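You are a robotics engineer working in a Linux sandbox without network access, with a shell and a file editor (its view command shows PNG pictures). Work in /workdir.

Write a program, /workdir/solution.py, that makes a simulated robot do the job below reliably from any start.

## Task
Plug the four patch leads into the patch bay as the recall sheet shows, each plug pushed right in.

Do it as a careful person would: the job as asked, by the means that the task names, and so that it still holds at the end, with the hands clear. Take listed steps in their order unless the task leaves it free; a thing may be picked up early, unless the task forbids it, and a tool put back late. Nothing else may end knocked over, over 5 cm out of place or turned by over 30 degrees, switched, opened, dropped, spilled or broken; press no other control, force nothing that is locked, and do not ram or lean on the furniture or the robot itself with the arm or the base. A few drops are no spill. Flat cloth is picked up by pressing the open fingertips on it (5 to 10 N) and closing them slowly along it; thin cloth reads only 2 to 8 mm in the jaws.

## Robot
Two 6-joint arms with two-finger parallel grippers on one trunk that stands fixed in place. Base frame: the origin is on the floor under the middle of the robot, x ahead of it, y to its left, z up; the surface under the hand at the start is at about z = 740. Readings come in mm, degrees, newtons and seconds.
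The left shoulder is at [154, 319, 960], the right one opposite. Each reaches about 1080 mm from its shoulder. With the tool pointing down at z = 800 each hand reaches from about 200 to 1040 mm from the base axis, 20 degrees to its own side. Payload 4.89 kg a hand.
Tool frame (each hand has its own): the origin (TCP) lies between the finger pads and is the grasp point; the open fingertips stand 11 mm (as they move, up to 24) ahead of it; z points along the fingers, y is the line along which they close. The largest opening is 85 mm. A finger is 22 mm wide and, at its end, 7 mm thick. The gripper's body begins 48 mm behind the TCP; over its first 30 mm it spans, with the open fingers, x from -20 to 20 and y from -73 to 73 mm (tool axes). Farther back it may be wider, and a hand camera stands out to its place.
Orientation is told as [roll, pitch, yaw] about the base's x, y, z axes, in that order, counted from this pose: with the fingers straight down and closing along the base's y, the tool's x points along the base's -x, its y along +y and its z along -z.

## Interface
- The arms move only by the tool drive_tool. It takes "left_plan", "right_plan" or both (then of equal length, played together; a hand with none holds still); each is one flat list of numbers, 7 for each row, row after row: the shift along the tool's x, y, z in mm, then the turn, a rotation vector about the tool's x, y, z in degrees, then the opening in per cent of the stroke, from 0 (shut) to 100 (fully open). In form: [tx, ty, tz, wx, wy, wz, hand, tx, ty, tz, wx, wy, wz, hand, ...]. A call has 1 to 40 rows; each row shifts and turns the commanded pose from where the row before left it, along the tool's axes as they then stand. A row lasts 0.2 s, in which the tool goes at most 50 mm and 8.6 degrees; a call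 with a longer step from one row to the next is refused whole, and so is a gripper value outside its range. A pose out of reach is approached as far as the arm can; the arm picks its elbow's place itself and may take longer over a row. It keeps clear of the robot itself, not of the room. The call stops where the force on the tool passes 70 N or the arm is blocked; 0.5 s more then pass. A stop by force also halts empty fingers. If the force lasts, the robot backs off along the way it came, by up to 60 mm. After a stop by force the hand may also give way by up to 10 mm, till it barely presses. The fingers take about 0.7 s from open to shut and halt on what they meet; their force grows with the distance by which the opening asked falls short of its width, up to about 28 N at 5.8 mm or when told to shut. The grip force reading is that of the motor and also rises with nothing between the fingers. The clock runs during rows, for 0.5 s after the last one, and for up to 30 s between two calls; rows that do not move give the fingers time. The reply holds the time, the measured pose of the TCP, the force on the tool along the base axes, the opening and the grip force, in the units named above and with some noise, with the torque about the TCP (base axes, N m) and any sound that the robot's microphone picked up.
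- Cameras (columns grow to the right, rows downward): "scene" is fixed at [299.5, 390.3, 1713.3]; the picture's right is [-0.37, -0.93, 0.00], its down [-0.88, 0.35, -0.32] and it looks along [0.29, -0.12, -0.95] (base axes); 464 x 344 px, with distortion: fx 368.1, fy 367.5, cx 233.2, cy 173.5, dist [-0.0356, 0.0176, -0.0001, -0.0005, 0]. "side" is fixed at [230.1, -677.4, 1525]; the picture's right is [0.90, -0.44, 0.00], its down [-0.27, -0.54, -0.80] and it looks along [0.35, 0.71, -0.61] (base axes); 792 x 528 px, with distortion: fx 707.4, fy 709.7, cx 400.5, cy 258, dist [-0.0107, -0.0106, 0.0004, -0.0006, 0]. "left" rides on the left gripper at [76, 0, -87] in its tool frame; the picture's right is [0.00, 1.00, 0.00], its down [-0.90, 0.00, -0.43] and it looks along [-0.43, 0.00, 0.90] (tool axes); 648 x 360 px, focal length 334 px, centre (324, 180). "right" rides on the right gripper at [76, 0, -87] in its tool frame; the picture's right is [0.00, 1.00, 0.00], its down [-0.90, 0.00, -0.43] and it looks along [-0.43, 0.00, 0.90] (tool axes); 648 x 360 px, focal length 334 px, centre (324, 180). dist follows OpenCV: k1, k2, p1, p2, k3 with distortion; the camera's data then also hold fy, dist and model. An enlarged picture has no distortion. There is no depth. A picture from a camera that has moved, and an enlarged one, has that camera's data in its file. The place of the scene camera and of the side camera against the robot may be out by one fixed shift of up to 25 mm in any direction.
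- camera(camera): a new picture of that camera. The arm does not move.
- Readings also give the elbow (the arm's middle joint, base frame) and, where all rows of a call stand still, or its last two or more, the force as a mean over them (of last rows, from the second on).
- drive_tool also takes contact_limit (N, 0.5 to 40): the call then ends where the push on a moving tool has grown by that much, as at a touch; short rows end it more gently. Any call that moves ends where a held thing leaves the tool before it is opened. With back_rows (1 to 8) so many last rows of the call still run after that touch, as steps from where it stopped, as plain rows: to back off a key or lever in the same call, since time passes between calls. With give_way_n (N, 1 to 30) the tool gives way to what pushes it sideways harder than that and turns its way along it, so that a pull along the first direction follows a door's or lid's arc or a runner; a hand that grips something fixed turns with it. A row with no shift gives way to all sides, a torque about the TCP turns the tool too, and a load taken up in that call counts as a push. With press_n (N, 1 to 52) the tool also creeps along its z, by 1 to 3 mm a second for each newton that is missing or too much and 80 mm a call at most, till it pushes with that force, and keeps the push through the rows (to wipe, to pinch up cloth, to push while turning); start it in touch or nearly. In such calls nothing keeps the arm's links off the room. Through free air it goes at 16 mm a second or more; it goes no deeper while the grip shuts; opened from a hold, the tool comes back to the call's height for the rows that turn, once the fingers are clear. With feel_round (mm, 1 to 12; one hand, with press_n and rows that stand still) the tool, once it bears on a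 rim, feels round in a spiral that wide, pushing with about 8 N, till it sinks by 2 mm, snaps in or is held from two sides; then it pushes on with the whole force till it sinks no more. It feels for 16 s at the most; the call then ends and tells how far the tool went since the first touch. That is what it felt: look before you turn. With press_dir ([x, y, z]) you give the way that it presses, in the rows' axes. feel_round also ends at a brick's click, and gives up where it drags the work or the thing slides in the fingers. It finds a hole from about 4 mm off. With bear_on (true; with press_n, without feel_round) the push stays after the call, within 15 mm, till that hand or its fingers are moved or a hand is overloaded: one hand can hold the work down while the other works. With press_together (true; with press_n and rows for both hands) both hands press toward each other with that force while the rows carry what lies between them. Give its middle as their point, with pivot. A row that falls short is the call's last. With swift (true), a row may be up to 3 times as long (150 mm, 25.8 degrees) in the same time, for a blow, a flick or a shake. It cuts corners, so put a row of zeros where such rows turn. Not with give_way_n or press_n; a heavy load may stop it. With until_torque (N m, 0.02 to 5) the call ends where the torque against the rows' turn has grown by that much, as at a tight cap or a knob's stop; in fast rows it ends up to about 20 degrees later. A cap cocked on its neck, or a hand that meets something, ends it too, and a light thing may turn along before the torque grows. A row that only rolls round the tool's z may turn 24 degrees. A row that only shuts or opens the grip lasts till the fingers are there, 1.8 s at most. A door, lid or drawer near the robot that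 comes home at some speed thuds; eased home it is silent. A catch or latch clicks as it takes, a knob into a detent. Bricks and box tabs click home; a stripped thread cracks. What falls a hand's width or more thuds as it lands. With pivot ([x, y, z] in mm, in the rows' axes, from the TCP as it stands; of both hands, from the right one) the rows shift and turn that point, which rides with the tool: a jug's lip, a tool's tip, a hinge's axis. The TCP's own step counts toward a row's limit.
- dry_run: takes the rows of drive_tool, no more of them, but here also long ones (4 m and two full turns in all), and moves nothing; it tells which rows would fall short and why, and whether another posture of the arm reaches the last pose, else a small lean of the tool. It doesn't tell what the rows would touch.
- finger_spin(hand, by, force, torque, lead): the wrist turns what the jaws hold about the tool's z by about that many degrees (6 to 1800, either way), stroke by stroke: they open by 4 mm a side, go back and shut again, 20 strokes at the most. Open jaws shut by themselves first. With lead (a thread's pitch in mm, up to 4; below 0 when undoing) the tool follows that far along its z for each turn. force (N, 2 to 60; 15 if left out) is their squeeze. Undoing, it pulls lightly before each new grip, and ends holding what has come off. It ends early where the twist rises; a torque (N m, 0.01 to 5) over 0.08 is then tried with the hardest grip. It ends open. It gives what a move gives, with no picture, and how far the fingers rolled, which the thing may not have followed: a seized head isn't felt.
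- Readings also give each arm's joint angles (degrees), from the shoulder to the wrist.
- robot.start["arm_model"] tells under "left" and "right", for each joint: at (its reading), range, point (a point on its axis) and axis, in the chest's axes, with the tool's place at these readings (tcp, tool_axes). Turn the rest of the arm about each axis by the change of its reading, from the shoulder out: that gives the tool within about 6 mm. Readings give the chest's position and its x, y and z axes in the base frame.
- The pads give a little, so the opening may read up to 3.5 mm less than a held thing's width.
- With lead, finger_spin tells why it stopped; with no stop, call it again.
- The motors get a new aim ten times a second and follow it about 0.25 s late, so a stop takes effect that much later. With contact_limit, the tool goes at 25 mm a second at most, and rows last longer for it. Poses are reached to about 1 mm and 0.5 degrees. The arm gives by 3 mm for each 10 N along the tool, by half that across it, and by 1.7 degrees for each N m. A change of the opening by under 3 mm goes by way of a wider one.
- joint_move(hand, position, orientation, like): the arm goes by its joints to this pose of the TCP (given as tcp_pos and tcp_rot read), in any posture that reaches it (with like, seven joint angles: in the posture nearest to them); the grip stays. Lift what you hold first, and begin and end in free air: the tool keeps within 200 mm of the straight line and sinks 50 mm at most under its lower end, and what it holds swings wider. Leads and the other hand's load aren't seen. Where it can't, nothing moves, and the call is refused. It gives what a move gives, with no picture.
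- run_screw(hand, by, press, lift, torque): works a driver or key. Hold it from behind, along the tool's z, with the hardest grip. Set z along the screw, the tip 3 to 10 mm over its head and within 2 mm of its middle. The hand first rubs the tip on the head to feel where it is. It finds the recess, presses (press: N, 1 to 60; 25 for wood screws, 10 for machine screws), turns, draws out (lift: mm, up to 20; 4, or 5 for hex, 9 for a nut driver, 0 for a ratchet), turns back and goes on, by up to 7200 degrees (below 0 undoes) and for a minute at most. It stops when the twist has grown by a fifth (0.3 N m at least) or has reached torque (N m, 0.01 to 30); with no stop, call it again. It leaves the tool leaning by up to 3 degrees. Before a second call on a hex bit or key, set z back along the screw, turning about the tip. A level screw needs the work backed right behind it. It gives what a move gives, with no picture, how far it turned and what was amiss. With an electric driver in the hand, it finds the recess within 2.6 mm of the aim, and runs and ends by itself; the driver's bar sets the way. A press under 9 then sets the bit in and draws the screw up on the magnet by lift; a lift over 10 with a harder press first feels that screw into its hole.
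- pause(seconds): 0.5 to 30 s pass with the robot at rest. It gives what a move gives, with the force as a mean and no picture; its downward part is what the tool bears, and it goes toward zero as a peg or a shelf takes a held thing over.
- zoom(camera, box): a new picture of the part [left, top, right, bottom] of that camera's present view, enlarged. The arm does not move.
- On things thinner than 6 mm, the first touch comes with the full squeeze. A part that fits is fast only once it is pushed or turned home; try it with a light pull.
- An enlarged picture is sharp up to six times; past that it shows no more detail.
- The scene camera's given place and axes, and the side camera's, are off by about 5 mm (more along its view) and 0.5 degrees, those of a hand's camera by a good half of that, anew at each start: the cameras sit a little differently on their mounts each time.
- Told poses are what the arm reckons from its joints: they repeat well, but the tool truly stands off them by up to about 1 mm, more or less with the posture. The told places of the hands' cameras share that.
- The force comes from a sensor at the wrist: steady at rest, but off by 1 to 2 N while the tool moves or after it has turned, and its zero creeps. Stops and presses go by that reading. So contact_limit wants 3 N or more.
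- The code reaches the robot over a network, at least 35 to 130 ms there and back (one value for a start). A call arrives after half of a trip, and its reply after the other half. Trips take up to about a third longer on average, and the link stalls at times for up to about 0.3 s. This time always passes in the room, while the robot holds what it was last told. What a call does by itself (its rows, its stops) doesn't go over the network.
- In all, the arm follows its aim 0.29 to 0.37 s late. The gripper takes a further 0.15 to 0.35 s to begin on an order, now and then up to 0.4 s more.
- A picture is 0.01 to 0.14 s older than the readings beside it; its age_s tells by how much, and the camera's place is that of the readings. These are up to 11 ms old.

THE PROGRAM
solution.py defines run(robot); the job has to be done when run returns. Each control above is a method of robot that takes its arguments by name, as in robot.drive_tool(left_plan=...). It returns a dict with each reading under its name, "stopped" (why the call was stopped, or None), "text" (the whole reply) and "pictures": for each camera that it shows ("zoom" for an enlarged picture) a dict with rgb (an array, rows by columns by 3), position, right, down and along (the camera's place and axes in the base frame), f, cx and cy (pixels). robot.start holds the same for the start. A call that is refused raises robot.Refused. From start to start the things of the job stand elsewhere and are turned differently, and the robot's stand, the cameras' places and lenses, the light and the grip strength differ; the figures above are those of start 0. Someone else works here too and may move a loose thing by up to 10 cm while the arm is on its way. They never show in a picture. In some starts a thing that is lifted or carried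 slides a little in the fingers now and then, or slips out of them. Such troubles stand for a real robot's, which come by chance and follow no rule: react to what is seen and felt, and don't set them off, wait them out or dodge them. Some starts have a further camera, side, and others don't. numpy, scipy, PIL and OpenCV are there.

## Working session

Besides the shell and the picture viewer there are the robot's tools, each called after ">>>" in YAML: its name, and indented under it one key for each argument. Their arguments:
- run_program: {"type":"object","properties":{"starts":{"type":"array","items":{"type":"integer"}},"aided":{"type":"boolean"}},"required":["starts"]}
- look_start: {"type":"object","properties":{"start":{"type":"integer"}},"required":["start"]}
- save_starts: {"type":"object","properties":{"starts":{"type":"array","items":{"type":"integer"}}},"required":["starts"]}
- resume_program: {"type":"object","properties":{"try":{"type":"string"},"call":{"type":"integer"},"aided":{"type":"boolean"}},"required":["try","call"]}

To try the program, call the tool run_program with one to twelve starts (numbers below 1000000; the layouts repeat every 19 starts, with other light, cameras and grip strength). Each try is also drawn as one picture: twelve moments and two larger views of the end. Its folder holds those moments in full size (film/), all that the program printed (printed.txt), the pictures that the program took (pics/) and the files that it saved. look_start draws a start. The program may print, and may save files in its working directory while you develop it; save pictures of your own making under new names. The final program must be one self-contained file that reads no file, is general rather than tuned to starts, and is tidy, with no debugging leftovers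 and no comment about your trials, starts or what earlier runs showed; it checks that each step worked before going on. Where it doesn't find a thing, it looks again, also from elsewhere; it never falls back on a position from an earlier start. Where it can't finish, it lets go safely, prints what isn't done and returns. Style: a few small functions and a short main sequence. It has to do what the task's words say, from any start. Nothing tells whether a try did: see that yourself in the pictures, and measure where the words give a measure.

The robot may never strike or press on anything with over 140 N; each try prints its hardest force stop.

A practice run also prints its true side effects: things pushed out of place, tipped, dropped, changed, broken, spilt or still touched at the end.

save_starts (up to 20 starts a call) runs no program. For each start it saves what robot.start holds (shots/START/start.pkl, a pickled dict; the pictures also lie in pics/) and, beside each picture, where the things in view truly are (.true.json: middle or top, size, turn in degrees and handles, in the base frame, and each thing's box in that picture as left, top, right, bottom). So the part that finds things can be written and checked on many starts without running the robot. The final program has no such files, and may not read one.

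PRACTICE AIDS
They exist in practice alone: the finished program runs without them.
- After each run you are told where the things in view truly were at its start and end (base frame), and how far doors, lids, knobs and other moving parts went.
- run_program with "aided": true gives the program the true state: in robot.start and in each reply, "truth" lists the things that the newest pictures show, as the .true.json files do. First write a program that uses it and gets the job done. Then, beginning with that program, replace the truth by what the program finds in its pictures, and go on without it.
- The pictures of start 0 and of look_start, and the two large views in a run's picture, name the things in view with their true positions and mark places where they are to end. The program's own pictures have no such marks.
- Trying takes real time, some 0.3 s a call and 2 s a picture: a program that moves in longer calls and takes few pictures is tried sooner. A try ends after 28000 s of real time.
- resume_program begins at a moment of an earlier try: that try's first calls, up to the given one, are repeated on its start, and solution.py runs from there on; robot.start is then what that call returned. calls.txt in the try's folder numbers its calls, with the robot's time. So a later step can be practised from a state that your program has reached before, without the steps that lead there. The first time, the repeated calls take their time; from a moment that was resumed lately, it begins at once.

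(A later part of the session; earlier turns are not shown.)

```bash
cd /workdir/dev; wc -l p*.py dbg.py build.sh; cat build.sh; cat p0_head.py p1_bay.py
```

```text
   96 p0_head.py
   87 p1_bay.py
  112 p2_arm.py
  224 p3_see.py
  225 p4_plan.py
  313 p5_act.py
   47 dbg.py
    1 build.sh
 1105 total
cd /workdir/dev; cat p0_head.py p1_bay.py p2_arm.py p3_see.py p4_plan.py p5_act.py dbg.py > lib.py; cp lib.py ../solution.py
"""Plugs four patch leads into the patch bay as the recall sheet shows, with the left hand."""
from collections import Counter
from copy import copy
from itertools import groupby, product

import cv2
import numpy as np
from scipy.optimize import least_squares
from scipy.spatial import cKDTree
from scipy.spatial.transform import Rotation

# What the recall sheet says, and the bay's labels (back row, front row; left to right).
SHEET = {"red": ("MIC", "COMP"), "yellow": ("BASS", "CH 3"),
         "blue": ("KEYS", "CH 1"), "green": ("AMP", "ECHO")}
LABELS = ["MIC", "BASS", "KEYS", "DRUM", "AMP", "ECHO", "COMP", "CH 1", "CH 2", "CH 3"]
ORDER = ["KEYS", "CH 1", "AMP", "BASS", "CH 3", "MIC", "COMP", "ECHO"]

# Sizes in mm. The bay's frame lies in the middle of its panel: x to the back, y to the left.
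TABLE_Z = 740.0
BAY_HALF = np.array([56.0, 110.0])
BAY_HEIGHT = 50.0
JACKS = np.array([[x, y, 0.0] for x in (22, -22) for y in (74, 37, 0, -37, -74)])
PIN_LENGTH = 29.0
BODY_LENGTH, BODY_RADIUS = 31.0, 7.0
GRIP_BACK, OPENING, APPROACH, HOVER = 6.0, 25.0, 70.0, 41.0
LOOPS_Z, HANG_Z = 950.0, 1000.0
GENTLE, LIGHT = 9, 5
AZIMUTHS = np.arange(-80, 81, 10.0)
CAMERA = np.array([76.0, 0.0, -87.0])
SHOULDER = np.array([60.0, 420.0, 960.0])
STILL = [0.0] * 6
UP = np.array([0.0, 0.0, 1.0])
TOOL_DOWN = np.diag([-1.0, 1.0, -1.0])


# ---------------------------------------------------------------- geometry

def unit(v):
    return v / np.linalg.norm(v, axis=-1, keepdims=True)


def turn(axis, degrees):
    return Rotation.from_rotvec(np.radians(degrees) * np.asarray(axis, float)).as_matrix()


def tool_axes(rpy):
    return Rotation.from_euler("xyz", rpy, degrees=True).as_matrix() @ TOOL_DOWN


def tool_rpy(axes):
    return Rotation.from_matrix(axes @ TOOL_DOWN).as_euler("xyz", degrees=True)


class Frame:
    """A level frame, given by its origin and its turn about the vertical."""

    def __init__(self, origin, yaw):
        self.origin, self.yaw, self.axes = np.array(origin, float), float(yaw), turn(UP, yaw)

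    def to_base(self, points):
        return self.origin + np.asarray(points, float) @ self.axes.T

    def from_base(self, points):
        return (np.asarray(points, float) - self.origin) @ self.axes

    def grid(self, xs, ys):
        x, y = np.meshgrid(xs, ys, indexing="ij")
        return self.to_base(np.stack([x, y, 0 * x], -1))


class View:
    """A picture with its camera; mount is a correction (shift, turn) in the camera's axes."""

    def __init__(self, picture, mount=np.zeros(6)):
        self.picture, self.rgb = picture, picture["rgb"]
        axes = np.column_stack([picture[k] for k in ("right", "down", "along")])
        self.position = np.asarray(picture["position"], float) + axes @ mount[:3]
        self.axes = axes @ turn(mount[3:], 1.0)
        self.focal = np.array([picture["f"], picture.get("fy", picture["f"])])
        self.centre = np.array([picture["cx"], picture["cy"]]) - 0.5
        self.dist = picture.get("dist", (0.0, 0.0))

    def project(self, points):
        local = (points - self.position) @ self.axes
        flat = local[..., :2] / np.maximum(local[..., 2:], 1.0)
        r2 = np.minimum((flat ** 2).sum(-1, keepdims=True), 2.0)
        return flat * (1 + self.dist[0] * r2 + self.dist[1] * r2 ** 2) * self.focal + self.centre

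    def ray(self, pixels):
        flat = (pixels - self.centre) / self.focal
        return unit(flat @ self.axes[:, :2].T + self.axes[:, 2])

    def sample(self, image, points, outside=0.0):
        """The image's values where a two-dimensional array of points shows."""
        pixels = self.project(points).astype(np.float32)
        return cv2.remap(image, pixels, None, cv2.INTER_LINEAR, borderValue=(outside,) * 3)


# ---------------------------------------------------------------- finding the bay

def bay_pattern(step):
    """The bay from above as two layers: brightness, and blue against red."""
    x, y = np.meshgrid(np.arange(-60, 61, step), np.arange(-114, 115, step), indexing="ij")
    panel = (abs(x) < 54) & (abs(y) < 100)
    strips = (abs(abs(x) - 43.5) < 6.5) & (abs(y) < 94)
    holes = np.hypot(x[..., None] - JACKS[:, 0], y[..., None] - JACKS[:, 1]).min(-1) < 3.6
    layers = [0.3 * panel + 0.6 * strips - 1.0 * holes, 1.0 * (panel & ~strips) + 0.5 * strips]
    return [cv2.GaussianBlur(np.float32(layer), (0, 0), 0.7) for layer in layers]


def spot_bay(view, centre, reach):
    """The best match of the bay within reach of centre, and how good it is (up to 1)."""
    step = 2.0
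    pattern, span = bay_pattern(step), np.arange(-reach - 114, reach + 115, step)
    logs = np.log(view.rgb.astype(np.float32) + 8)
    layers = [logs[..., 1], logs[..., 2] - logs[..., 0]]
    grain = np.float32(np.indices((len(span), len(span))).sum(0) % 2) * 0.06  # blank areas must not match
    best = (None, -1.0)
    for yaw in np.arange(-60, 61, 3):
        frame = Frame([centre[0], centre[1], TABLE_Z + BAY_HEIGHT], yaw)
        grid = frame.grid(span, span)
        score = sum(cv2.matchTemplate(view.sample(a - a.mean(), grid) + grain, b, cv2.TM_CCOEFF_NORMED)
                    for a, b in zip(layers, pattern)) / 2
        i, j = np.unravel_index(score.argmax(), score.shape)
        if score[i, j] > best[1]:
            best = (Frame(frame.to_base([span[i] + 60, span[j] + 114, 0]), yaw), float(score[i, j]))
    return best


def spot_holes(view, bay, reach):
    """Pixels of the free jacks, each sought within reach of where bay puts it."""
    step = 0.25
    span = np.arange(-reach - 6, reach + 6.1, step)
    radius = np.hypot(*np.meshgrid(*[np.arange(-6, 6.1, step)] * 2))
    disc = cv2.GaussianBlur(np.float32(radius > 3.4), (0, 0), 2.5)
    grey = np.log(view.rgb.astype(np.float32).mean(-1) + 20)
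    found = {}
    for k, jack in enumerate(JACKS):
        frame = Frame(bay.to_base(jack), bay.yaw)
        patch = view.sample(grey, frame.grid(span, span), 4.0) - 4.0
        score = cv2.matchTemplate(patch, disc, cv2.TM_CCOEFF_NORMED, mask=np.float32(radius < 6))
        score = np.nan_to_num(score, nan=0, posinf=0, neginf=0)
        i, j = np.unravel_index(score.argmax(), score.shape)
        if score[i, j] > 0.8 and 0 < min(i, j) and max(i, j) < len(score) - 1:
            around = np.maximum(score - score[i, j] + 0.03, 0)
            offset = (np.indices(score.shape) * around).sum((1, 2)) / around.sum() * step - reach
            found[k] = view.project(frame.to_base([*offset, 0]))
    return found


def calibrate(pictures, bay):
    """The bay's pose and the hand camera's mount that explain the jacks in all pictures."""
    seen = []
    for picture in pictures:
        view = View(picture)
        near, score = spot_bay(view, bay.origin, 30)
        if score > 0.45:
            seen.append((picture, spot_holes(view, near, 5)))
    seen = [(p, holes) for p, holes in seen if len(holes) >= 4]
    if len(seen) < 4:
        return None

    def misfit(x):
        jacks = Frame(x[:3], x[3]).to_base(JACKS)
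        errors = [(View(p, x[4:]).project(jacks[list(h)]) - list(h.values())).ravel() for p, h in seen]
        return np.concatenate(errors + [x[4:7] / 10, x[7:] / 0.6])

    fit = least_squares(misfit, [*bay.origin, bay.yaw, 0, 0, 0, 0, 0, 0], loss="soft_l1", f_scale=0.5)
    dbg("calib", np.round(fit.x, 2), [len(h) for _, h in seen], np.median(abs(fit.fun)), np.std(fit.fun))
    return (Frame(fit.x[:3], fit.x[3]), fit.x[4:]) if np.median(abs(fit.fun)) < 1.0 else None


def refit_bay(views, bay):
    """The pose near bay that puts the free jacks where they show, and how often each of them shows."""
    seen = [(view, holes) for view in views if (holes := spot_holes(view, bay, 6))]
    posed = lambda x: Frame(bay.origin + [x[0], x[1], 0], bay.yaw + x[2])

    def misfit(x):
        jacks = posed(x).to_base(JACKS)
        return np.concatenate([(v.project(jacks[list(h)]) - list(h.values())).ravel() for v, h in seen] + [0.1 * x])

    fit = least_squares(misfit, np.zeros(3), loss="soft_l1", f_scale=0.7)
    return posed(fit.x), Counter(LABELS[k] for _, holes in seen for k in holes)
```

```bash
cd /workdir/dev; cat p2_arm.py p3_see.py
```

```text
# ---------------------------------------------------------------- the arms

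class Trouble(Exception):
    """A step didn't work out."""


class Arm:
    """One arm. A pose is a position and [roll, pitch, yaw]; moves start from the measured pose."""

    def __init__(self, robot, side):
        self.robot, self.side, self.mount, self.heard = robot, side, np.zeros(6), ""
        self.take(robot.start)
        self.opening = self.width

    def take(self, reply):
        self.position = np.array(reply[self.side + "_tcp_pos"], float)
        self.rpy = np.array(reply[self.side + "_tcp_rot"], float)
        self.axes = tool_axes(self.rpy)
        self.force = np.array(reply[self.side + "_force"], float)
        self.width = reply[self.side + "_gripper_width"]
        self.heard += "".join(line for line in reply["text"].splitlines() if line.startswith("heard"))
        self.reply = reply  # dbg

    def drive(self, rows, **options):
        """Runs the rows; tells whether they ran to their end."""
        percent = float(np.clip(self.opening / 0.85, 0, 100))
        for first in range(0, len(rows), 40):
            plan = [float(x) for row in rows[first:first + 40] for x in (*row, percent)]
            reply = self.robot.drive_tool(**{self.side + "_plan": plan}, **options)
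            self.take(reply)
            dbg_log(self, options)
            if reply["stopped"]:
                return False
        return True

    def follow(self, poses, rest=1, **options):
        rows, position, axes = [], self.position, self.axes
        for point, rpy in poses:
            turned = tool_axes(rpy)
            spin = Rotation.from_matrix(axes.T @ turned).as_rotvec(degrees=True)
            rows.append([*axes.T @ (point - position), *spin])
            position, axes = point, turned
        return self.drive(rows + [STILL] * rest, **options)

    def move(self, position, rpy=None, step=30.0, **options):
        goal = (position, self.rpy if rpy is None else rpy)
        return self.follow(between([(self.position, self.rpy), goal], step), **options)

    def grip(self, opening):
        self.opening = opening
        self.drive([STILL] * 2)

    def look(self, box=None):
        if box is None:
            reply = self.robot.camera(camera=self.side)
            dbg_picture(self, reply)
            return View(reply["pictures"][self.side], self.mount)
        reply = self.robot.zoom(camera=self.side, box=box)
        dbg_picture(self, reply)
        return View(reply["pictures"]["zoom"], self.mount)


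def between(stops, step):
    """Poses, one a row, along straight lines through the stops."""
    poses = []
    for start, end in zip(stops, stops[1:]):
        (p0, r0), (p1, r1) = np.array(start, float), np.array(end, float)
        angle = np.sqrt((r1 - r0) @ (r1 - r0) + 1.8 * abs(np.prod((r1 - r0)[::2])))
        count = np.ceil(max(np.linalg.norm(p1 - p0) / step, angle / min(8.4, step / 4)))
        poses += [(p0 + (p1 - p0) * t, r0 + (r1 - r0) * t) for t in np.arange(1, count + 1) / max(count, 1)]
    return poses


def viewpoint(target, distance, rpy, below):
    """The tool pose whose camera sees target from that far, so many degrees below its axis."""
    angle = np.radians(25.5 + below)
    sight = np.array([-np.sin(angle), 0, np.cos(angle)])
    return np.asarray(target) - tool_axes(rpy) @ (CAMERA + sight * distance), np.array(rpy, float)


def hand_spheres(opening):
    """The hand as rows of x, y, z and radius in the tool's axes; the fingertips come first."""
    h = opening / 2
    finger = [[x, y, 24, 0] for x in (-11, 11) for y in (h, h + 7.5)]
    finger += [[x, h + 3.75, z, 4] for x in (-7, 0, 7) for z in (19, 11, 3)]
    finger += [[x, h + y, z, 9] for x in (-7, 7) for y, z in ((14, -5), (22, -18))]
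    finger += [[x, h + 7 + (6 - h) * t, -20 - 57 * t, 9] for x in (-12, 12) for t in (0, 0.25, 0.5, 0.75)]
    finger += [[0, h + 25.5 + (31.5 - h) * t, -27 - 39 * t, 13] for t in (0, 0.33, 0.67, 1)]
    body = [[0, 12, -95, 39], [0, -12, -95, 39], [0, 0, -125, 45], [-50, 0, -112, 24], [82, 0, -100, 28],
            [63, 0, -122, 18], [45, 0, -140, 18]] + [[0, 0, z, 50] for z in (-165, -200, -235, -262)]
    return np.array([[x, side * y, z, r] for x, y, z, r in finger for side in (1, -1)] + body, float)


def arm_spheres(positions, axes):
    """The left wrist and forearm for many tool poses, and by how much each is within the arm's reach."""
    wrist = positions - 242 * axes[..., 2] - SHOULDER
    swing = np.arctan2(wrist[:, 1], wrist[:, 0]) + np.arcsin(134 / np.maximum(np.hypot(*wrist.T[:2]), 134))
    out = np.stack([np.cos(swing), np.sin(swing), 0 * swing], -1)
    left = np.cross(UP, out)
    neck = unit(np.cross(axes[..., 2], left))
    knuckle = wrist - 100 * neck
    end = knuckle + 134 * left
    span = np.linalg.norm(end, axis=1, keepdims=True)
    ahead = (span ** 2 + 425 ** 2 - 392 ** 2) / (2 * span)
    elbow = (ahead * end + np.sqrt(np.maximum(425 ** 2 - ahead ** 2, 0)) * np.cross(end, left)) / span
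    centres = [knuckle - 12 * left, knuckle + 67 * left, end + 8 * left]
    centres += [end + (elbow - end) * t for t in (0.15, 0.3, 0.5)]
    roll = np.degrees(np.arccos(np.clip(-(neck * axes[..., 0]).sum(-1), -1, 1)))
    spare = np.minimum(np.minimum(806 - span[:, 0], span[:, 0] - 250), 3 * (168 - roll))
    return np.stack(centres, 1) + SHOULDER, spare


# ---------------------------------------------------------------- finding the leads

# Colours as (log red/green, log green/blue), counted from the white of the bay's labels.
LEAD_TINTS = {"red": (0.98, 0.02), "yellow": (0.25, 0.93), "blue": (-0.33, -0.57), "green": (-0.61, 0.43)}
OTHER_TINTS = [(0.0, 0.0), (-0.04, -0.13), (0.27, 0.28), (0.42, 0.40), (0.50, 0.20)]


def tint(rgb):
    logs = np.log(np.asarray(rgb, np.float32) + 8)
    return logs[..., :2] - logs[..., 1:]


def label_white(view, bay):
    strips = bay.grid([-49, -38.5, 38.5, 49], np.arange(-90, 90, 2.0))
    return np.median(tint(view.sample(view.rgb, strips)).reshape(-1, 2), axis=0)


def colour_masks(rgb, white):
    """For each lead, how surely each pixel has its colour (0 to 1)."""
    tints = tint(cv2.GaussianBlur(rgb.astype(np.float32), (0, 0), 0.7)) - np.float32(white)
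    far = [np.linalg.norm(tints - np.float32(t), axis=-1) for t in [*LEAD_TINTS.values(), *OTHER_TINTS]]
    return {colour: np.clip(0.5 + (np.min(far[:k] + far[k + 1:], axis=0) - far[k]) / 0.3, 0, 1)
            for k, colour in enumerate(LEAD_TINTS)}


def clear_of_fingers(view, position, axes, opening):
    """The pixels that the hand's own fingers don't hide."""
    clear = np.ones(view.rgb.shape[:2], np.uint8)
    for *centre, radius in hand_spheres(opening):
        point = position + axes @ centre
        depth = (point - view.position) @ view.axes[:, 2]
        if centre[2] > -70 and depth > 20:
            pixel = view.project(point).astype(int).tolist()
            cv2.circle(clear, pixel, int((radius + 1) * view.focal[0] / depth), 0, -1)
    return clear


def find_wall(view, bay):
    """How far to the left the table reaches."""
    ys = np.arange(260, 640, 2.0)
    table = Frame([*bay.origin[:2], TABLE_Z], 0).grid(np.arange(-250, -50, 4.0), ys)
    logs = np.log(view.sample(view.rgb, table).astype(float) + 8)
    steps = np.linalg.norm(np.median(logs[:, 3:] - logs[:, :-3], axis=0), axis=1)
    return bay.origin[1] + ys[np.argmax(steps > min(0.25, 0.5 * steps.max()))]


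class Plug:
    """The middle of a plug's body and the way its pin points."""

    def __init__(self, colour, centre, way, quality=1.0):
        self.colour, self.quality = colour, quality
        self.centre, self.way = np.array(centre, float), unit(np.array(way, float))

    def at(self, along):
        return self.centre + np.multiply.outer(along, self.way)

    def __repr__(self):  # dbg
        return f"<{self.colour} {np.round(self.centre, 1)} {np.round(self.way * 100)} q{self.quality:.2f}>"  # dbg


def outline_distance(eye, rays, plug, first, last, radius):
    """By how many mm each ray passes a stretch of the plug's axis of that radius; below 0 it hits."""
    offset = eye - plug.centre
    start, slope = offset @ plug.way, rays @ plug.way
    side, drift = offset - start * plug.way, rays - slope[:, None] * plug.way
    lean = np.maximum(np.linalg.norm(drift, axis=-1), 1e-6)
    nearest = -(drift @ side) / lean ** 2
    passing = np.linalg.norm(side + nearest[:, None] * drift, axis=-1)
    along = abs(start + nearest * slope - (first + last) / 2) - (last - first) / 2
    beyond = along * lean - np.sqrt(np.maximum(radius ** 2 - passing ** 2, 0)) * abs(slope)
    return np.maximum(passing - radius, beyond)


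class Patch:
    """The pixels of one view around a plug, to hold the plug's outline against."""

    def __init__(self, view, plug, size=32.0):
        scale = view.focal[0] / max((plug.centre - view.position) @ view.axes[:, 2], 50.0)
        span = np.arange(-size * scale, size * scale, max(1, round(scale * 0.6)))
        disc = np.stack(np.meshgrid(span, span), -1).reshape(-1, 2)
        pixels = np.round(disc[np.linalg.norm(disc, axis=1) < size * scale] + view.project(plug.centre))
        pixels = pixels[((pixels >= 0) & (pixels < view.rgb.shape[1::-1])).all(1)].astype(int)
        others = np.max([mask for colour, mask in view.masks.items() if colour != plug.colour], 0) > 0.6
        pixels = pixels[(view.clear > cv2.dilate(np.uint8(others), None))[pixels[:, 1], pixels[:, 0]]]
        self.eye, self.rays = view.position, view.ray(pixels)
        self.seen = view.masks[plug.colour][pixels[:, 1], pixels[:, 0]]
        self.blur = max(0.6 / scale, 0.3)

    def distances(self, plug):
        return (outline_distance(self.eye, self.rays, plug, -BODY_LENGTH / 2, BODY_LENGTH / 2, BODY_RADIUS),
                outline_distance(self.eye, self.rays, plug, -BODY_LENGTH / 2 - 13, 0.0, 3.5))

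    def misfit(self, plug):
        distance = np.minimum(*self.distances(plug))
        return (0.5 - 0.5 * np.tanh(distance / (2 * self.blur)) - self.seen) * self.blur

    def quality(self, plug):
        """How well the colour fills the body and shuns its flanks and pin; None if out of view."""
        body, tail = self.distances(plug)
        pin = outline_distance(self.eye, self.rays, plug, 0.0, BODY_LENGTH / 2 + 14, 3.0)
        inside, around = body < -1.2, (body > 1.5) & (body < 4.5) & (tail > 1.5)
        if inside.sum() < 12 or around.sum() < 12:
            return None
        share = lambda part, otherwise: self.seen[part].mean() if part.any() else otherwise
        return (self.seen[inside].mean() - self.seen[around].mean()
                - 0.3 * share((pin < 0) & (body > 1.5), 0) - 0.3 * (1 - share((tail < -1.5) & (body > 1.5), 1)))


def plug_quality(patches, plug):
    scores = sorted(q for q in (patch.quality(plug) for patch in patches) if q is not None)
    if len(scores) < min(2, len(patches)):
        return 0.0
    return float(np.mean(scores[len(scores) > 2:])) - max(plug.way[2] - 0.4, 0)


def fit_plug(views, guess):
    """The pose near guess whose outline fits the colour in all the views."""
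    patches = [Patch(view, guess) for view in views]
    across = np.linalg.svd(guess.way[None])[2][1:]
    posed = lambda x: Plug(guess.colour, guess.centre + x[:3], guess.way + x[3:] @ across / 15)

    def misfit(x):
        plug = posed(x)
        heights = plug.at([-15, 15, 43])[:, 2] - TABLE_Z - [5.5, 5.5, 3.2]
        propped = [4 * np.tanh(heights[2] / 3) * (guess.way[2] < -0.12)]
        return np.concatenate([patch.misfit(plug) for patch in patches] + [2 * np.minimum(heights, 0), propped, 0.02 * x])

    plug = posed(least_squares(misfit, np.zeros(5), x_scale=5.0, max_nfev=20, ftol=1e-3).x)
    plug.quality = plug_quality(patches, plug)
    return plug


def plug_near(views, colour, point):
    """The plug that best explains a thick spot of colour, trying every way that it may point."""
    patches = [Patch(view, Plug(colour, point, UP), 24.0) for view in views]
    ways = [turn(UP, a) @ turn([0, 1, 0], b)[:, 0] for b in (0, 30, 60, -30) for a in range(0, 360, 20)]
    way = max(ways, key=lambda w: plug_quality(patches, Plug(colour, point, w)))
    plug = fit_plug(views, Plug(colour, point, way))
    return max((fit_plug(views, Plug(colour, plug.centre, sign * plug.way)) for sign in (1, -1)),
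               key=lambda p: p.quality)


def find_clouds(views, centre):
    """For each colour: the points that show it in all views, and points rated by their likeness to a plug."""
    spans = np.arange(-360, 160, 4.0), np.arange(-260, 480, 4.0), np.arange(3, 200, 4.0)
    grid = np.stack(np.meshgrid(*spans, indexing="ij"), -1).reshape(len(spans[0]), -1, 3)
    grid = np.float32(grid + [*centre[:2], TABLE_Z])
    pixels = [view.project(grid).astype(np.float32) for view in views]
    clear = np.array([cv2.remap(v.clear, p, None, cv2.INTER_NEAREST) for v, p in zip(views, pixels)], bool)
    clouds, spots = {}, {}
    for colour in SHEET:
        masks = [cv2.dilate(np.uint8(view.masks[colour] > 0.5), None) for view in views]
        inside = clear * np.array([cv2.remap(cv2.distanceTransform(mask, cv2.DIST_L2, 3), p, None, cv2.INTER_LINEAR)
                                   for mask, p in zip(masks, pixels)])
        shown = (inside > 0.5).sum(0)
        clouds[colour], points = grid[shown >= np.maximum(clear.sum(0), 3)], grid[shown >= 3]
        scales = np.array([(points - view.position) @ view.axes[:, 2] / view.focal[0] for view in views])
        radii = np.sort(BODY_RADIUS - abs((inside[:, shown >= 3] - 1) * scales - BODY_RADIUS), 0)
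        x, y, _ = (points - centre).T
        on_kit, on_sheet = y < -165, (x > 75) & (y < 200)
        spots[colour] = points, 0.1 * radii[0] + 0.9 * radii[1:].mean(0) - 2.0 * on_kit - 9.0 * on_sheet
    return clouds, spots


def find_plugs(views, colour, spots, known, doubted):
    """The plugs of one lead apart from the known ones; a closer look showed none at the doubted places."""
    (points, rating), found, done = spots, [], [np.zeros(3)]
    for _ in range(8):
        done += [point for plug in known + found for point in plug.at(np.arange(-25, 20, 3.0))]
        rating = np.where(cKDTree(done).query(points)[0] > 14, rating, 0)
        if len(known) + sum(plug.quality > 0.88 for plug in found) >= 2 or rating.max(initial=0) < 3:
            break
        done.append(points[rating.argmax()])
        plug = plug_near(views, colour, done[-1])
        plug.quality -= 0.12 * sum(np.linalg.norm(plug.centre - place) < 12 for place in doubted)
        if plug.quality > 0.7 and all(np.linalg.norm(plug.centre - other.centre) > 10 for other in known + found):
            found.append(plug)
    return sorted(found, key=lambda plug: -plug.quality)[:2 - len(known)]


def trace_cable(views, plug, steps):
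    """Points along the cable, 6 mm apart, from the plug's end on."""
    images = [cv2.GaussianBlur(np.where(v.clear, v.masks[plug.colour], 0.4), (0, 0), 1.0) for v in views]
    bends = 0.2 * np.array(list(product((-1, 0, 1), repeat=3)))
    paths, scores = plug.at([-22.0, -28.0])[None], np.zeros(1)
    for _ in range(steps):
        ahead = paths[:, -1:] + 6 * unit(unit(paths[:, -1:] - paths[:, -2:-1]) + bends)
        gains = sum(view.sample(image, ahead) for view, image in zip(views, images)) - 9 * (ahead[..., 2] < TABLE_Z)
        total, ahead = (scores[:, None] + gains - (bends ** 2).sum(1)).ravel(), ahead.reshape(-1, 3)
        order = np.argsort(-total)
        best = order[np.sort(np.unique(np.round(ahead[order] / 1.5), axis=0, return_index=True)[1])[:150]]
        paths, scores = np.concatenate([paths[best // len(bends)], ahead[best, None]], 1), total[best]
    return paths[0]


def standing_height(views, home):
    """How far a plug in its jack stands above home; None where it doesn't show."""
    raised = lambda height: Plug(home.colour, home.at(-height), home.way)
    patches = [Patch(view, raised(8)) for view in views]
    height = min(np.arange(-4, 26, 0.5), key=lambda h: sum((p.misfit(raised(h)) ** 2).sum() for p in patches))
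    dbg("standing", home.colour, height, round(plug_quality(patches, raised(height)), 2))
    return height if plug_quality(patches, raised(height)) > 0.6 else None


def held_pose(view, position, axes, held):
    """The held plug's pose in the tool's axes, from where the two ends of its body show."""
    eye, side = (view.position - position) @ axes - held.centre, np.array([0.0, 1.0, 0.0])
    toward = np.cross(side, held.way)
    ts, ys = np.arange(-36, 36, 0.2), np.arange(-10, 10.1, 0.25)
    plane = position + (held.at(ts)[:, None] + ys[:, None] * side) @ axes.T
    logs = cv2.GaussianBlur(np.log(view.sample(view.rgb, plane).astype(np.float32) + 5), (0, 0), 1.2)
    flanks = [abs(ys - y) < 0.7 for y in (-5.3, 5.3)]
    steps, colour = 5 * np.gradient(logs, axis=0), view.sample(view.masks[held.colour], plane)
    edges = np.mean([np.tanh(np.linalg.norm(steps[:, f].mean(1), axis=-1)) for f in flanks], 0)
    filled = 0.2 * np.cumsum(np.max([colour[:, f].mean(1) for f in flanks], 0)) / BODY_LENGTH
    slide, rise = np.meshgrid(np.arange(-18, 18, 0.2), np.arange(-8, 8.1, 0.4))
    scale = (eye @ toward) / (eye @ toward - rise - 4.5)
    front, rear = (eye @ held.way + (slide + end * BODY_LENGTH / 2 - eye @ held.way) * scale for end in (1, -1))
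    match = np.interp(front, ts, edges + filled) + np.interp(rear, ts, edges - filled)
    best = np.argmax(match - 0.02 * abs(slide) - 0.04 * abs(rise))
    trusted = rise.flat[best] - np.clip(rise.flat[best] / 2, -2, 2)
    return Plug(held.colour, held.at(slide.flat[best]) + trusted * toward, held.way, match.flat[best])
```

```bash
cd /workdir/dev; cat p4_plan.py
```

```text
# ---------------------------------------------------------------- planning

def triad(first, second):
    third = unit(np.cross(first, second))
    return np.column_stack([first, np.cross(third, first), third])


def tool_for(held, plug, back):
    """The tool's position and axes that bring the held plug to the pose of plug, from the side back."""
    axes = triad(plug.way, back) @ triad(held.way, -UP).T
    return plug.centre - axes @ held.centre, axes


def hold(colour, slant, depth):
    """A plug in the tool's axes: its pin slants ahead on the camera's side, depth within the fingertips."""
    sin, cos = np.sin(np.radians(slant)), np.cos(np.radians(slant))
    inset = min(11.0, depth / max(2 * abs(sin), 1e-6))
    middle = np.array([(inset - 11) * np.sign(sin * cos), 0, 24 - (depth - inset * abs(sin)) / abs(cos)])
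    return Plug(colour, middle + GRIP_BACK * np.array([cos, 0, sin]), [cos, 0, sin])


class Room:
    """What is known of the table: the bay, the wall, the leads, and which jacks hold their plugs."""

    def __init__(self, bay):
        self.bay, self.home = bay, bay.origin.copy()
        self.wall, self.kit, self.white = bay.origin[1] + 400, bay.origin[1] - 180, None
        self.views, self.loose, self.clouds = [], [], {}
        self.filled, self.seated, self.doubted = set(), set(), []
        self.tried, self.last = {colour: [] for colour in SHEET}, None

    def plug_in(self, jack, height=0.0):
        colour = next(colour for colour, jacks in SHEET.items() if jack in jacks)
        return Plug(colour, self.bay.to_base(JACKS[LABELS.index(jack)] + UP * (BODY_LENGTH / 2 + height)), -UP)

    def without(self, jack):
        room = copy(self)
        room.filled = self.filled - {jack}
        return room

    def tied(self, colour):
        """The jacks that hold a plug of that lead."""
        return [jack for jack in SHEET[colour] if jack in self.filled]

    def lane(self, colour):
        """How far ahead of its jack a plug starts its straight way in."""
        return 100.0 if self.tied(colour) else 200.0

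    def clearance(self, positions, axes, opening, held=None):
        """For each tool pose, the room that hand and arm have to everything but the loose leads."""
        hand = hand_spheres(opening)
        if held:
            hand = np.vstack([hand, np.column_stack([held.at([-10, 10, 25, 40]), [8, 8, 4, 4]])])
        arm, spare = arm_spheres(positions, axes)
        centres = np.concatenate([positions[:, None] + hand[:, :3] @ axes.transpose(0, 2, 1), arm], 1)
        radii = np.concatenate([hand[:, 3], np.full(arm.shape[1], 54.0)])
        x, y, z = np.moveaxis(centres - [0, 0, TABLE_Z], -1, 0)
        local = self.bay.from_base(centres)
        outside = np.concatenate([abs(local[..., :2]) - BAY_HALF - 2, local[..., 2:] - 0.5], -1)
        gaps = [np.linalg.norm(np.maximum(outside, 0), axis=-1) + np.minimum(outside.max(-1), 0),
                np.where(z > radii, z + 20, z), self.wall - 8 - y, np.maximum(y - self.kit, z - 70),
                0.86 * (self.home[0] + 85 + 0.6 * z - x)]
        for jack in self.filled:
            offset = centres - self.plug_in(jack).centre
            offset[..., 2] = np.maximum(offset[..., 2] - 22, 0)
            gaps.append(np.linalg.norm(offset, axis=-1) - BODY_RADIUS)
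        return np.minimum((np.min(gaps, 0) - radii).min(1), spare)

    def crowding(self, positions, axes, opening, plug, colours):
        """For each tool pose, how deep the hand reaches into those leads, apart from plug itself."""
        points = [np.zeros((1, 3))] + [self.plug_in(jack).at(np.arange(-65, -30, 5.0)) for jack in self.filled]
        for colour in colours:
            plugs = [other.at(np.arange(-15, 46, 5.0)) for other in self.loose if other.colour == colour]
            lead = np.concatenate([self.clouds[colour], *plugs])
            apart = cKDTree(plug.at(np.arange(-60, 46, 3.0))).query(lead)[0] > 14 * (colour == plug.colour)
            points.append(lead[apart])
        between_jaws = [[x, y, 22, 2] for x in (-7, 0, 7) for y in (-9, 9)]
        hand = np.vstack([between_jaws, hand_spheres(opening)])
        centres = positions[:, None] + hand[:, :3] @ axes.transpose(0, 2, 1)
        gaps = cKDTree(np.concatenate(points)).query(centres, distance_upper_bound=60)[0] - hand[:, 3]
        return np.clip(3 - gaps, 0, 8) @ np.where(np.arange(len(hand)) < len(between_jaws), 0.4, 0.025)

    def repeats(self, positions, axes, colour):
        """For each tool pose, how often one like it has been tried with that lead."""
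        return sum((np.linalg.norm(positions - p, axis=1) < 30) & ((axes * a).sum((1, 2)) > 2.8)
                   for p, a in self.tried[colour])


class Grasp:
    """One way to take a plug, or a piece of its cable. A skew grasp turns it straight as the fingers shut."""

    def __init__(self, part, slant, skew, roll, depth):
        level = UP if abs(part.way[2]) < 0.95 else np.array([-1.0, 0, 0])
        self.back = turn(part.way, roll) @ triad(part.way, level)[:, 1]
        way = turn(self.back, skew) @ part.way
        self.held = hold(part.colour, slant, depth)
        straight = Plug(part.colour, part.at(-GRIP_BACK) + GRIP_BACK * way, way)
        self.position, self.axes = tool_for(self.held, straight, self.back)
        self.plug, self.style, self.direct, self.on_cable = part, (slant, skew, roll, depth), False, False
        self.opening = OPENING + 0.45 * abs(skew) + 6 * (depth > 10)
        self.cost = (0.03 * abs(min(abs(slant), abs(180 - slant)) - 48) + 0.03 * abs(skew) + 0.005 * abs(roll)
                     + 0.3 * (8.5 - depth))


def best_insertion(room, held, jack):
    """The side from which the held plug best goes into the jack, and what that costs."""
    backs = np.array([-turn(UP, room.bay.yaw + azimuth)[:, 0] for azimuth in AZIMUTHS])
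    positions, axes = map(np.array, zip(*[tool_for(held, room.plug_in(jack), back) for back in backs]))
    others = [colour for colour in SHEET if colour != held.colour]
    gap, cost = np.inf, 0.012 * abs(AZIMUTHS) + room.repeats(positions + UP * HOVER, axes, held.colour)
    for up, out in [(0, 0), (20, 0), (25, 25), (60, 60)] + [(HOVER, d) for d in (0, 25, 50, room.lane(held.colour))]:
        shifted = positions + UP * up + backs * out
        gap = np.minimum(gap, room.clearance(shifted, axes, OPENING, held if up == HOVER else None))
        cost = cost + 0.2 * room.crowding(shifted, axes, OPENING, held, others)
    cost = np.where(gap > 0, cost + 0.1 * np.maximum(5 - gap, 0), np.inf)
    return backs[cost.argmin()], cost.min()


def free_grasps(room, part, skews, depths):
    """The grasps that hand and arm have room for, with what stands in their way added to their cost."""
    rolls = (0, 8, -8) + (25, -25, 45, -45, 70, -70, 100, -100, 140, -140, 180) * (int(part.centre[2]) > TABLE_Z + 12)
    grasps = [Grasp(part, *style) for style in product((-30, 0, 20, 35, 45, 55, 155, 180, 210), skews, rolls, depths)]
    grasps = [g for g in grasps if g.axes[2, 2] < -0.5 and abs(tool_rpy(g.axes)[2]) < 172]
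    for opening, group in groupby(sorted(grasps, key=lambda g: g.opening), key=lambda g: g.opening):
        group = list(group)
        positions, axes, backs = (np.array([getattr(g, k) for g in group]) for k in ("position", "axes", "back"))
        gaps = np.min([room.clearance(positions + backs * d, axes, opening) for d in (0, 30, APPROACH)], 0)
        costs = 2 * room.repeats(positions, axes, part.colour) + 0.1 * np.maximum(5 - gaps, 0)
        for distance, share in ((0, 1.0), (20, 0.3), (50, 0.3)):
            costs += share * room.crowding(positions + backs * distance, axes, opening, part, SHEET)
        for grasp, gap, cost in zip(group, gaps, costs):
            if gap > 0:
                grasp.cost += cost
                yield grasp


def cable_grasps(room, plug):
    """Grasps on the cable, by which to draw out a plug that the fingers can't get at."""
    path = trace_cable(room.views, plug, 26)
    for k in range(3, 26, 3):
        piece = Plug(plug.colour, np.maximum(path[k], UP * (TABLE_Z + 3)), path[k - 2] - path[k + 2])
        for grasp in free_grasps(room, piece, (0,), (14.0, 7.0, 2.5)):
            grasp.held = Plug(plug.colour, (plug.centre - grasp.position) @ grasp.axes, plug.way @ grasp.axes)
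            grasp.plug, grasp.on_cable, grasp.cost = plug, True, grasp.cost + 8 + 0.1 * k
            yield grasp


def kinks(room, grasp):
    """Whether the lead would bend away from its second jack, if this plug went into the first."""
    first, second = (JACKS[LABELS.index(jack)] for jack in SHEET[grasp.plug.colour])
    others = [plug.centre - grasp.plug.centre for plug in room.loose if plug.colour == grasp.plug.colour]
    return len(others) == 2 and (second - first)[1] * (sum(others) @ grasp.axes[:, 1]) < 0


def best_grasp(room, plug, jack):
    """The cheapest grasp, or None; one that doesn't lead into the jack costs a stop on the table."""
    inserting = {s: best_insertion(room, hold(plug.colour, s, 6.3), jack)[1] for s in (35, 45, 55)}
    grasps = list(free_grasps(room, plug, (0, 15, -15, 30, -30), (8.5, 6.3, 4.0)))
    for grasp in grasps:
        onward = inserting.get(grasp.style[0], np.inf) if grasp.style[3] > 5 else np.inf
        grasp.direct = onward < np.inf and not kinks(room, grasp)
        grasp.cost += 0.5 * min(onward, 5) if grasp.direct else 5 + 3 * len(room.tied(plug.colour))
    if all(grasp.cost > 8 for grasp in grasps):
        grasps += cable_grasps(room, plug)
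    return min(grasps, key=lambda grasp: grasp.cost, default=None)


def free_spot(room, held):
    """Where to put the held plug down: flat with room for its lead, or, if that is tied, propped before the bay."""
    if room.tied(held.colour):
        places = [[-115, y, 28 - BAY_HEIGHT] for y in range(-40, 41, 20)]
        spots = [Plug(held.colour, room.bay.to_base(place), room.bay.axes @ [-4, 0, -3]) for place in places]
    else:
        spots = [Plug(held.colour, [*room.home[:2] + [x, y], TABLE_Z + BODY_RADIUS], turn(UP, azimuth)[:, 0])
                 for x, y, azimuth in product((-205, -180, -155), range(-60, 211, 30), (180, 210, 240, 270))]
    others = [room.clouds[colour] for colour in SHEET if colour != held.colour]
    others.append(room.bay.grid(np.arange(-56, 57, 8), np.arange(-110, 111, 10)).reshape(-1, 3))
    others = cKDTree(np.concatenate(others)[:, :2])

    def cost(spot):
        poses = tool_for(held, spot, UP), tool_for(hold(held.colour, 45, 6.3), spot, UP)
        positions, axes = map(np.array, zip(*poses))
        cramped = max(-room.clearance(positions + UP * 3, axes, 40).min(), 0)
        free = others.query(spot.at([0, 30] if room.tied(held.colour) else [-120, -60, 0, 30])[:, :2])[0]
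        return cramped + 0.1 * np.maximum(100 - free, 0).max() + np.linalg.norm(spot.centre - room.home) / 150

    return min(spots, key=cost)


def settled(room, plug):
    """A plug that lies almost flat on the table does lie flat; on a tied lead it may well be raised a little."""
    if abs(plug.at([-15, 15])[:, 2] - TABLE_Z - BODY_RADIUS).max() < (2.5 if room.tied(plug.colour) else 4.5):
        return Plug(plug.colour, [*plug.centre[:2], TABLE_Z + BODY_RADIUS], plug.way * [1, 1, 0], plug.quality)
    return plug


def lead_jobs(room, colour, jack):
    """The ways to go on with a lead, each a cost, a jack and a grasp.

    Where its second plug can't be taken well, one way is to pull the first and put it in anew.
    """
    grasps = [best_grasp(room, settled(room, plug), jack) for plug in room.loose if plug.colour == colour]
    jobs = [(grasp.cost + 16 * (1 - grasp.plug.quality), jack, grasp) for grasp in grasps if grasp]
    for first in room.tied(colour) if all(job[0] > 7 for job in jobs) else []:
        grasp = best_grasp(room.without(first), room.plug_in(first), first)
        jobs += [(grasp.cost + 6, first, grasp)] if grasp and grasp.direct else []
    for c, j, g in jobs: dbg("  option", g.plug, j, g.style, g.direct, g.on_cable, round(c, 2))
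    return jobs


def next_job(room):
    """The jack to fill next and the grasp for it. A front jack waits for the one behind it."""
    def delay(jack):
        behind = LABELS[LABELS.index(jack) % 5]
        return 12 * ORDER.index(jack) + 160 * (behind != jack and behind in ORDER and behind not in room.seated)

    best = (np.inf, None, None)
    waiting = [(colour, jack) for colour in SHEET for jack in [j for j in SHEET[colour] if j not in room.filled][:1]]
    for colour, jack in sorted(waiting, key=lambda entry: delay(entry[1])):
        if delay(jack) < best[0] or colour == room.last:
            cost, jack, grasp = min(lead_jobs(room, colour, jack), key=lambda job: job[0], default=(np.inf, jack, None))
            best = min(best, (delay(jack) + cost, jack, grasp), key=lambda job: job[0])
    return best[1:]
```

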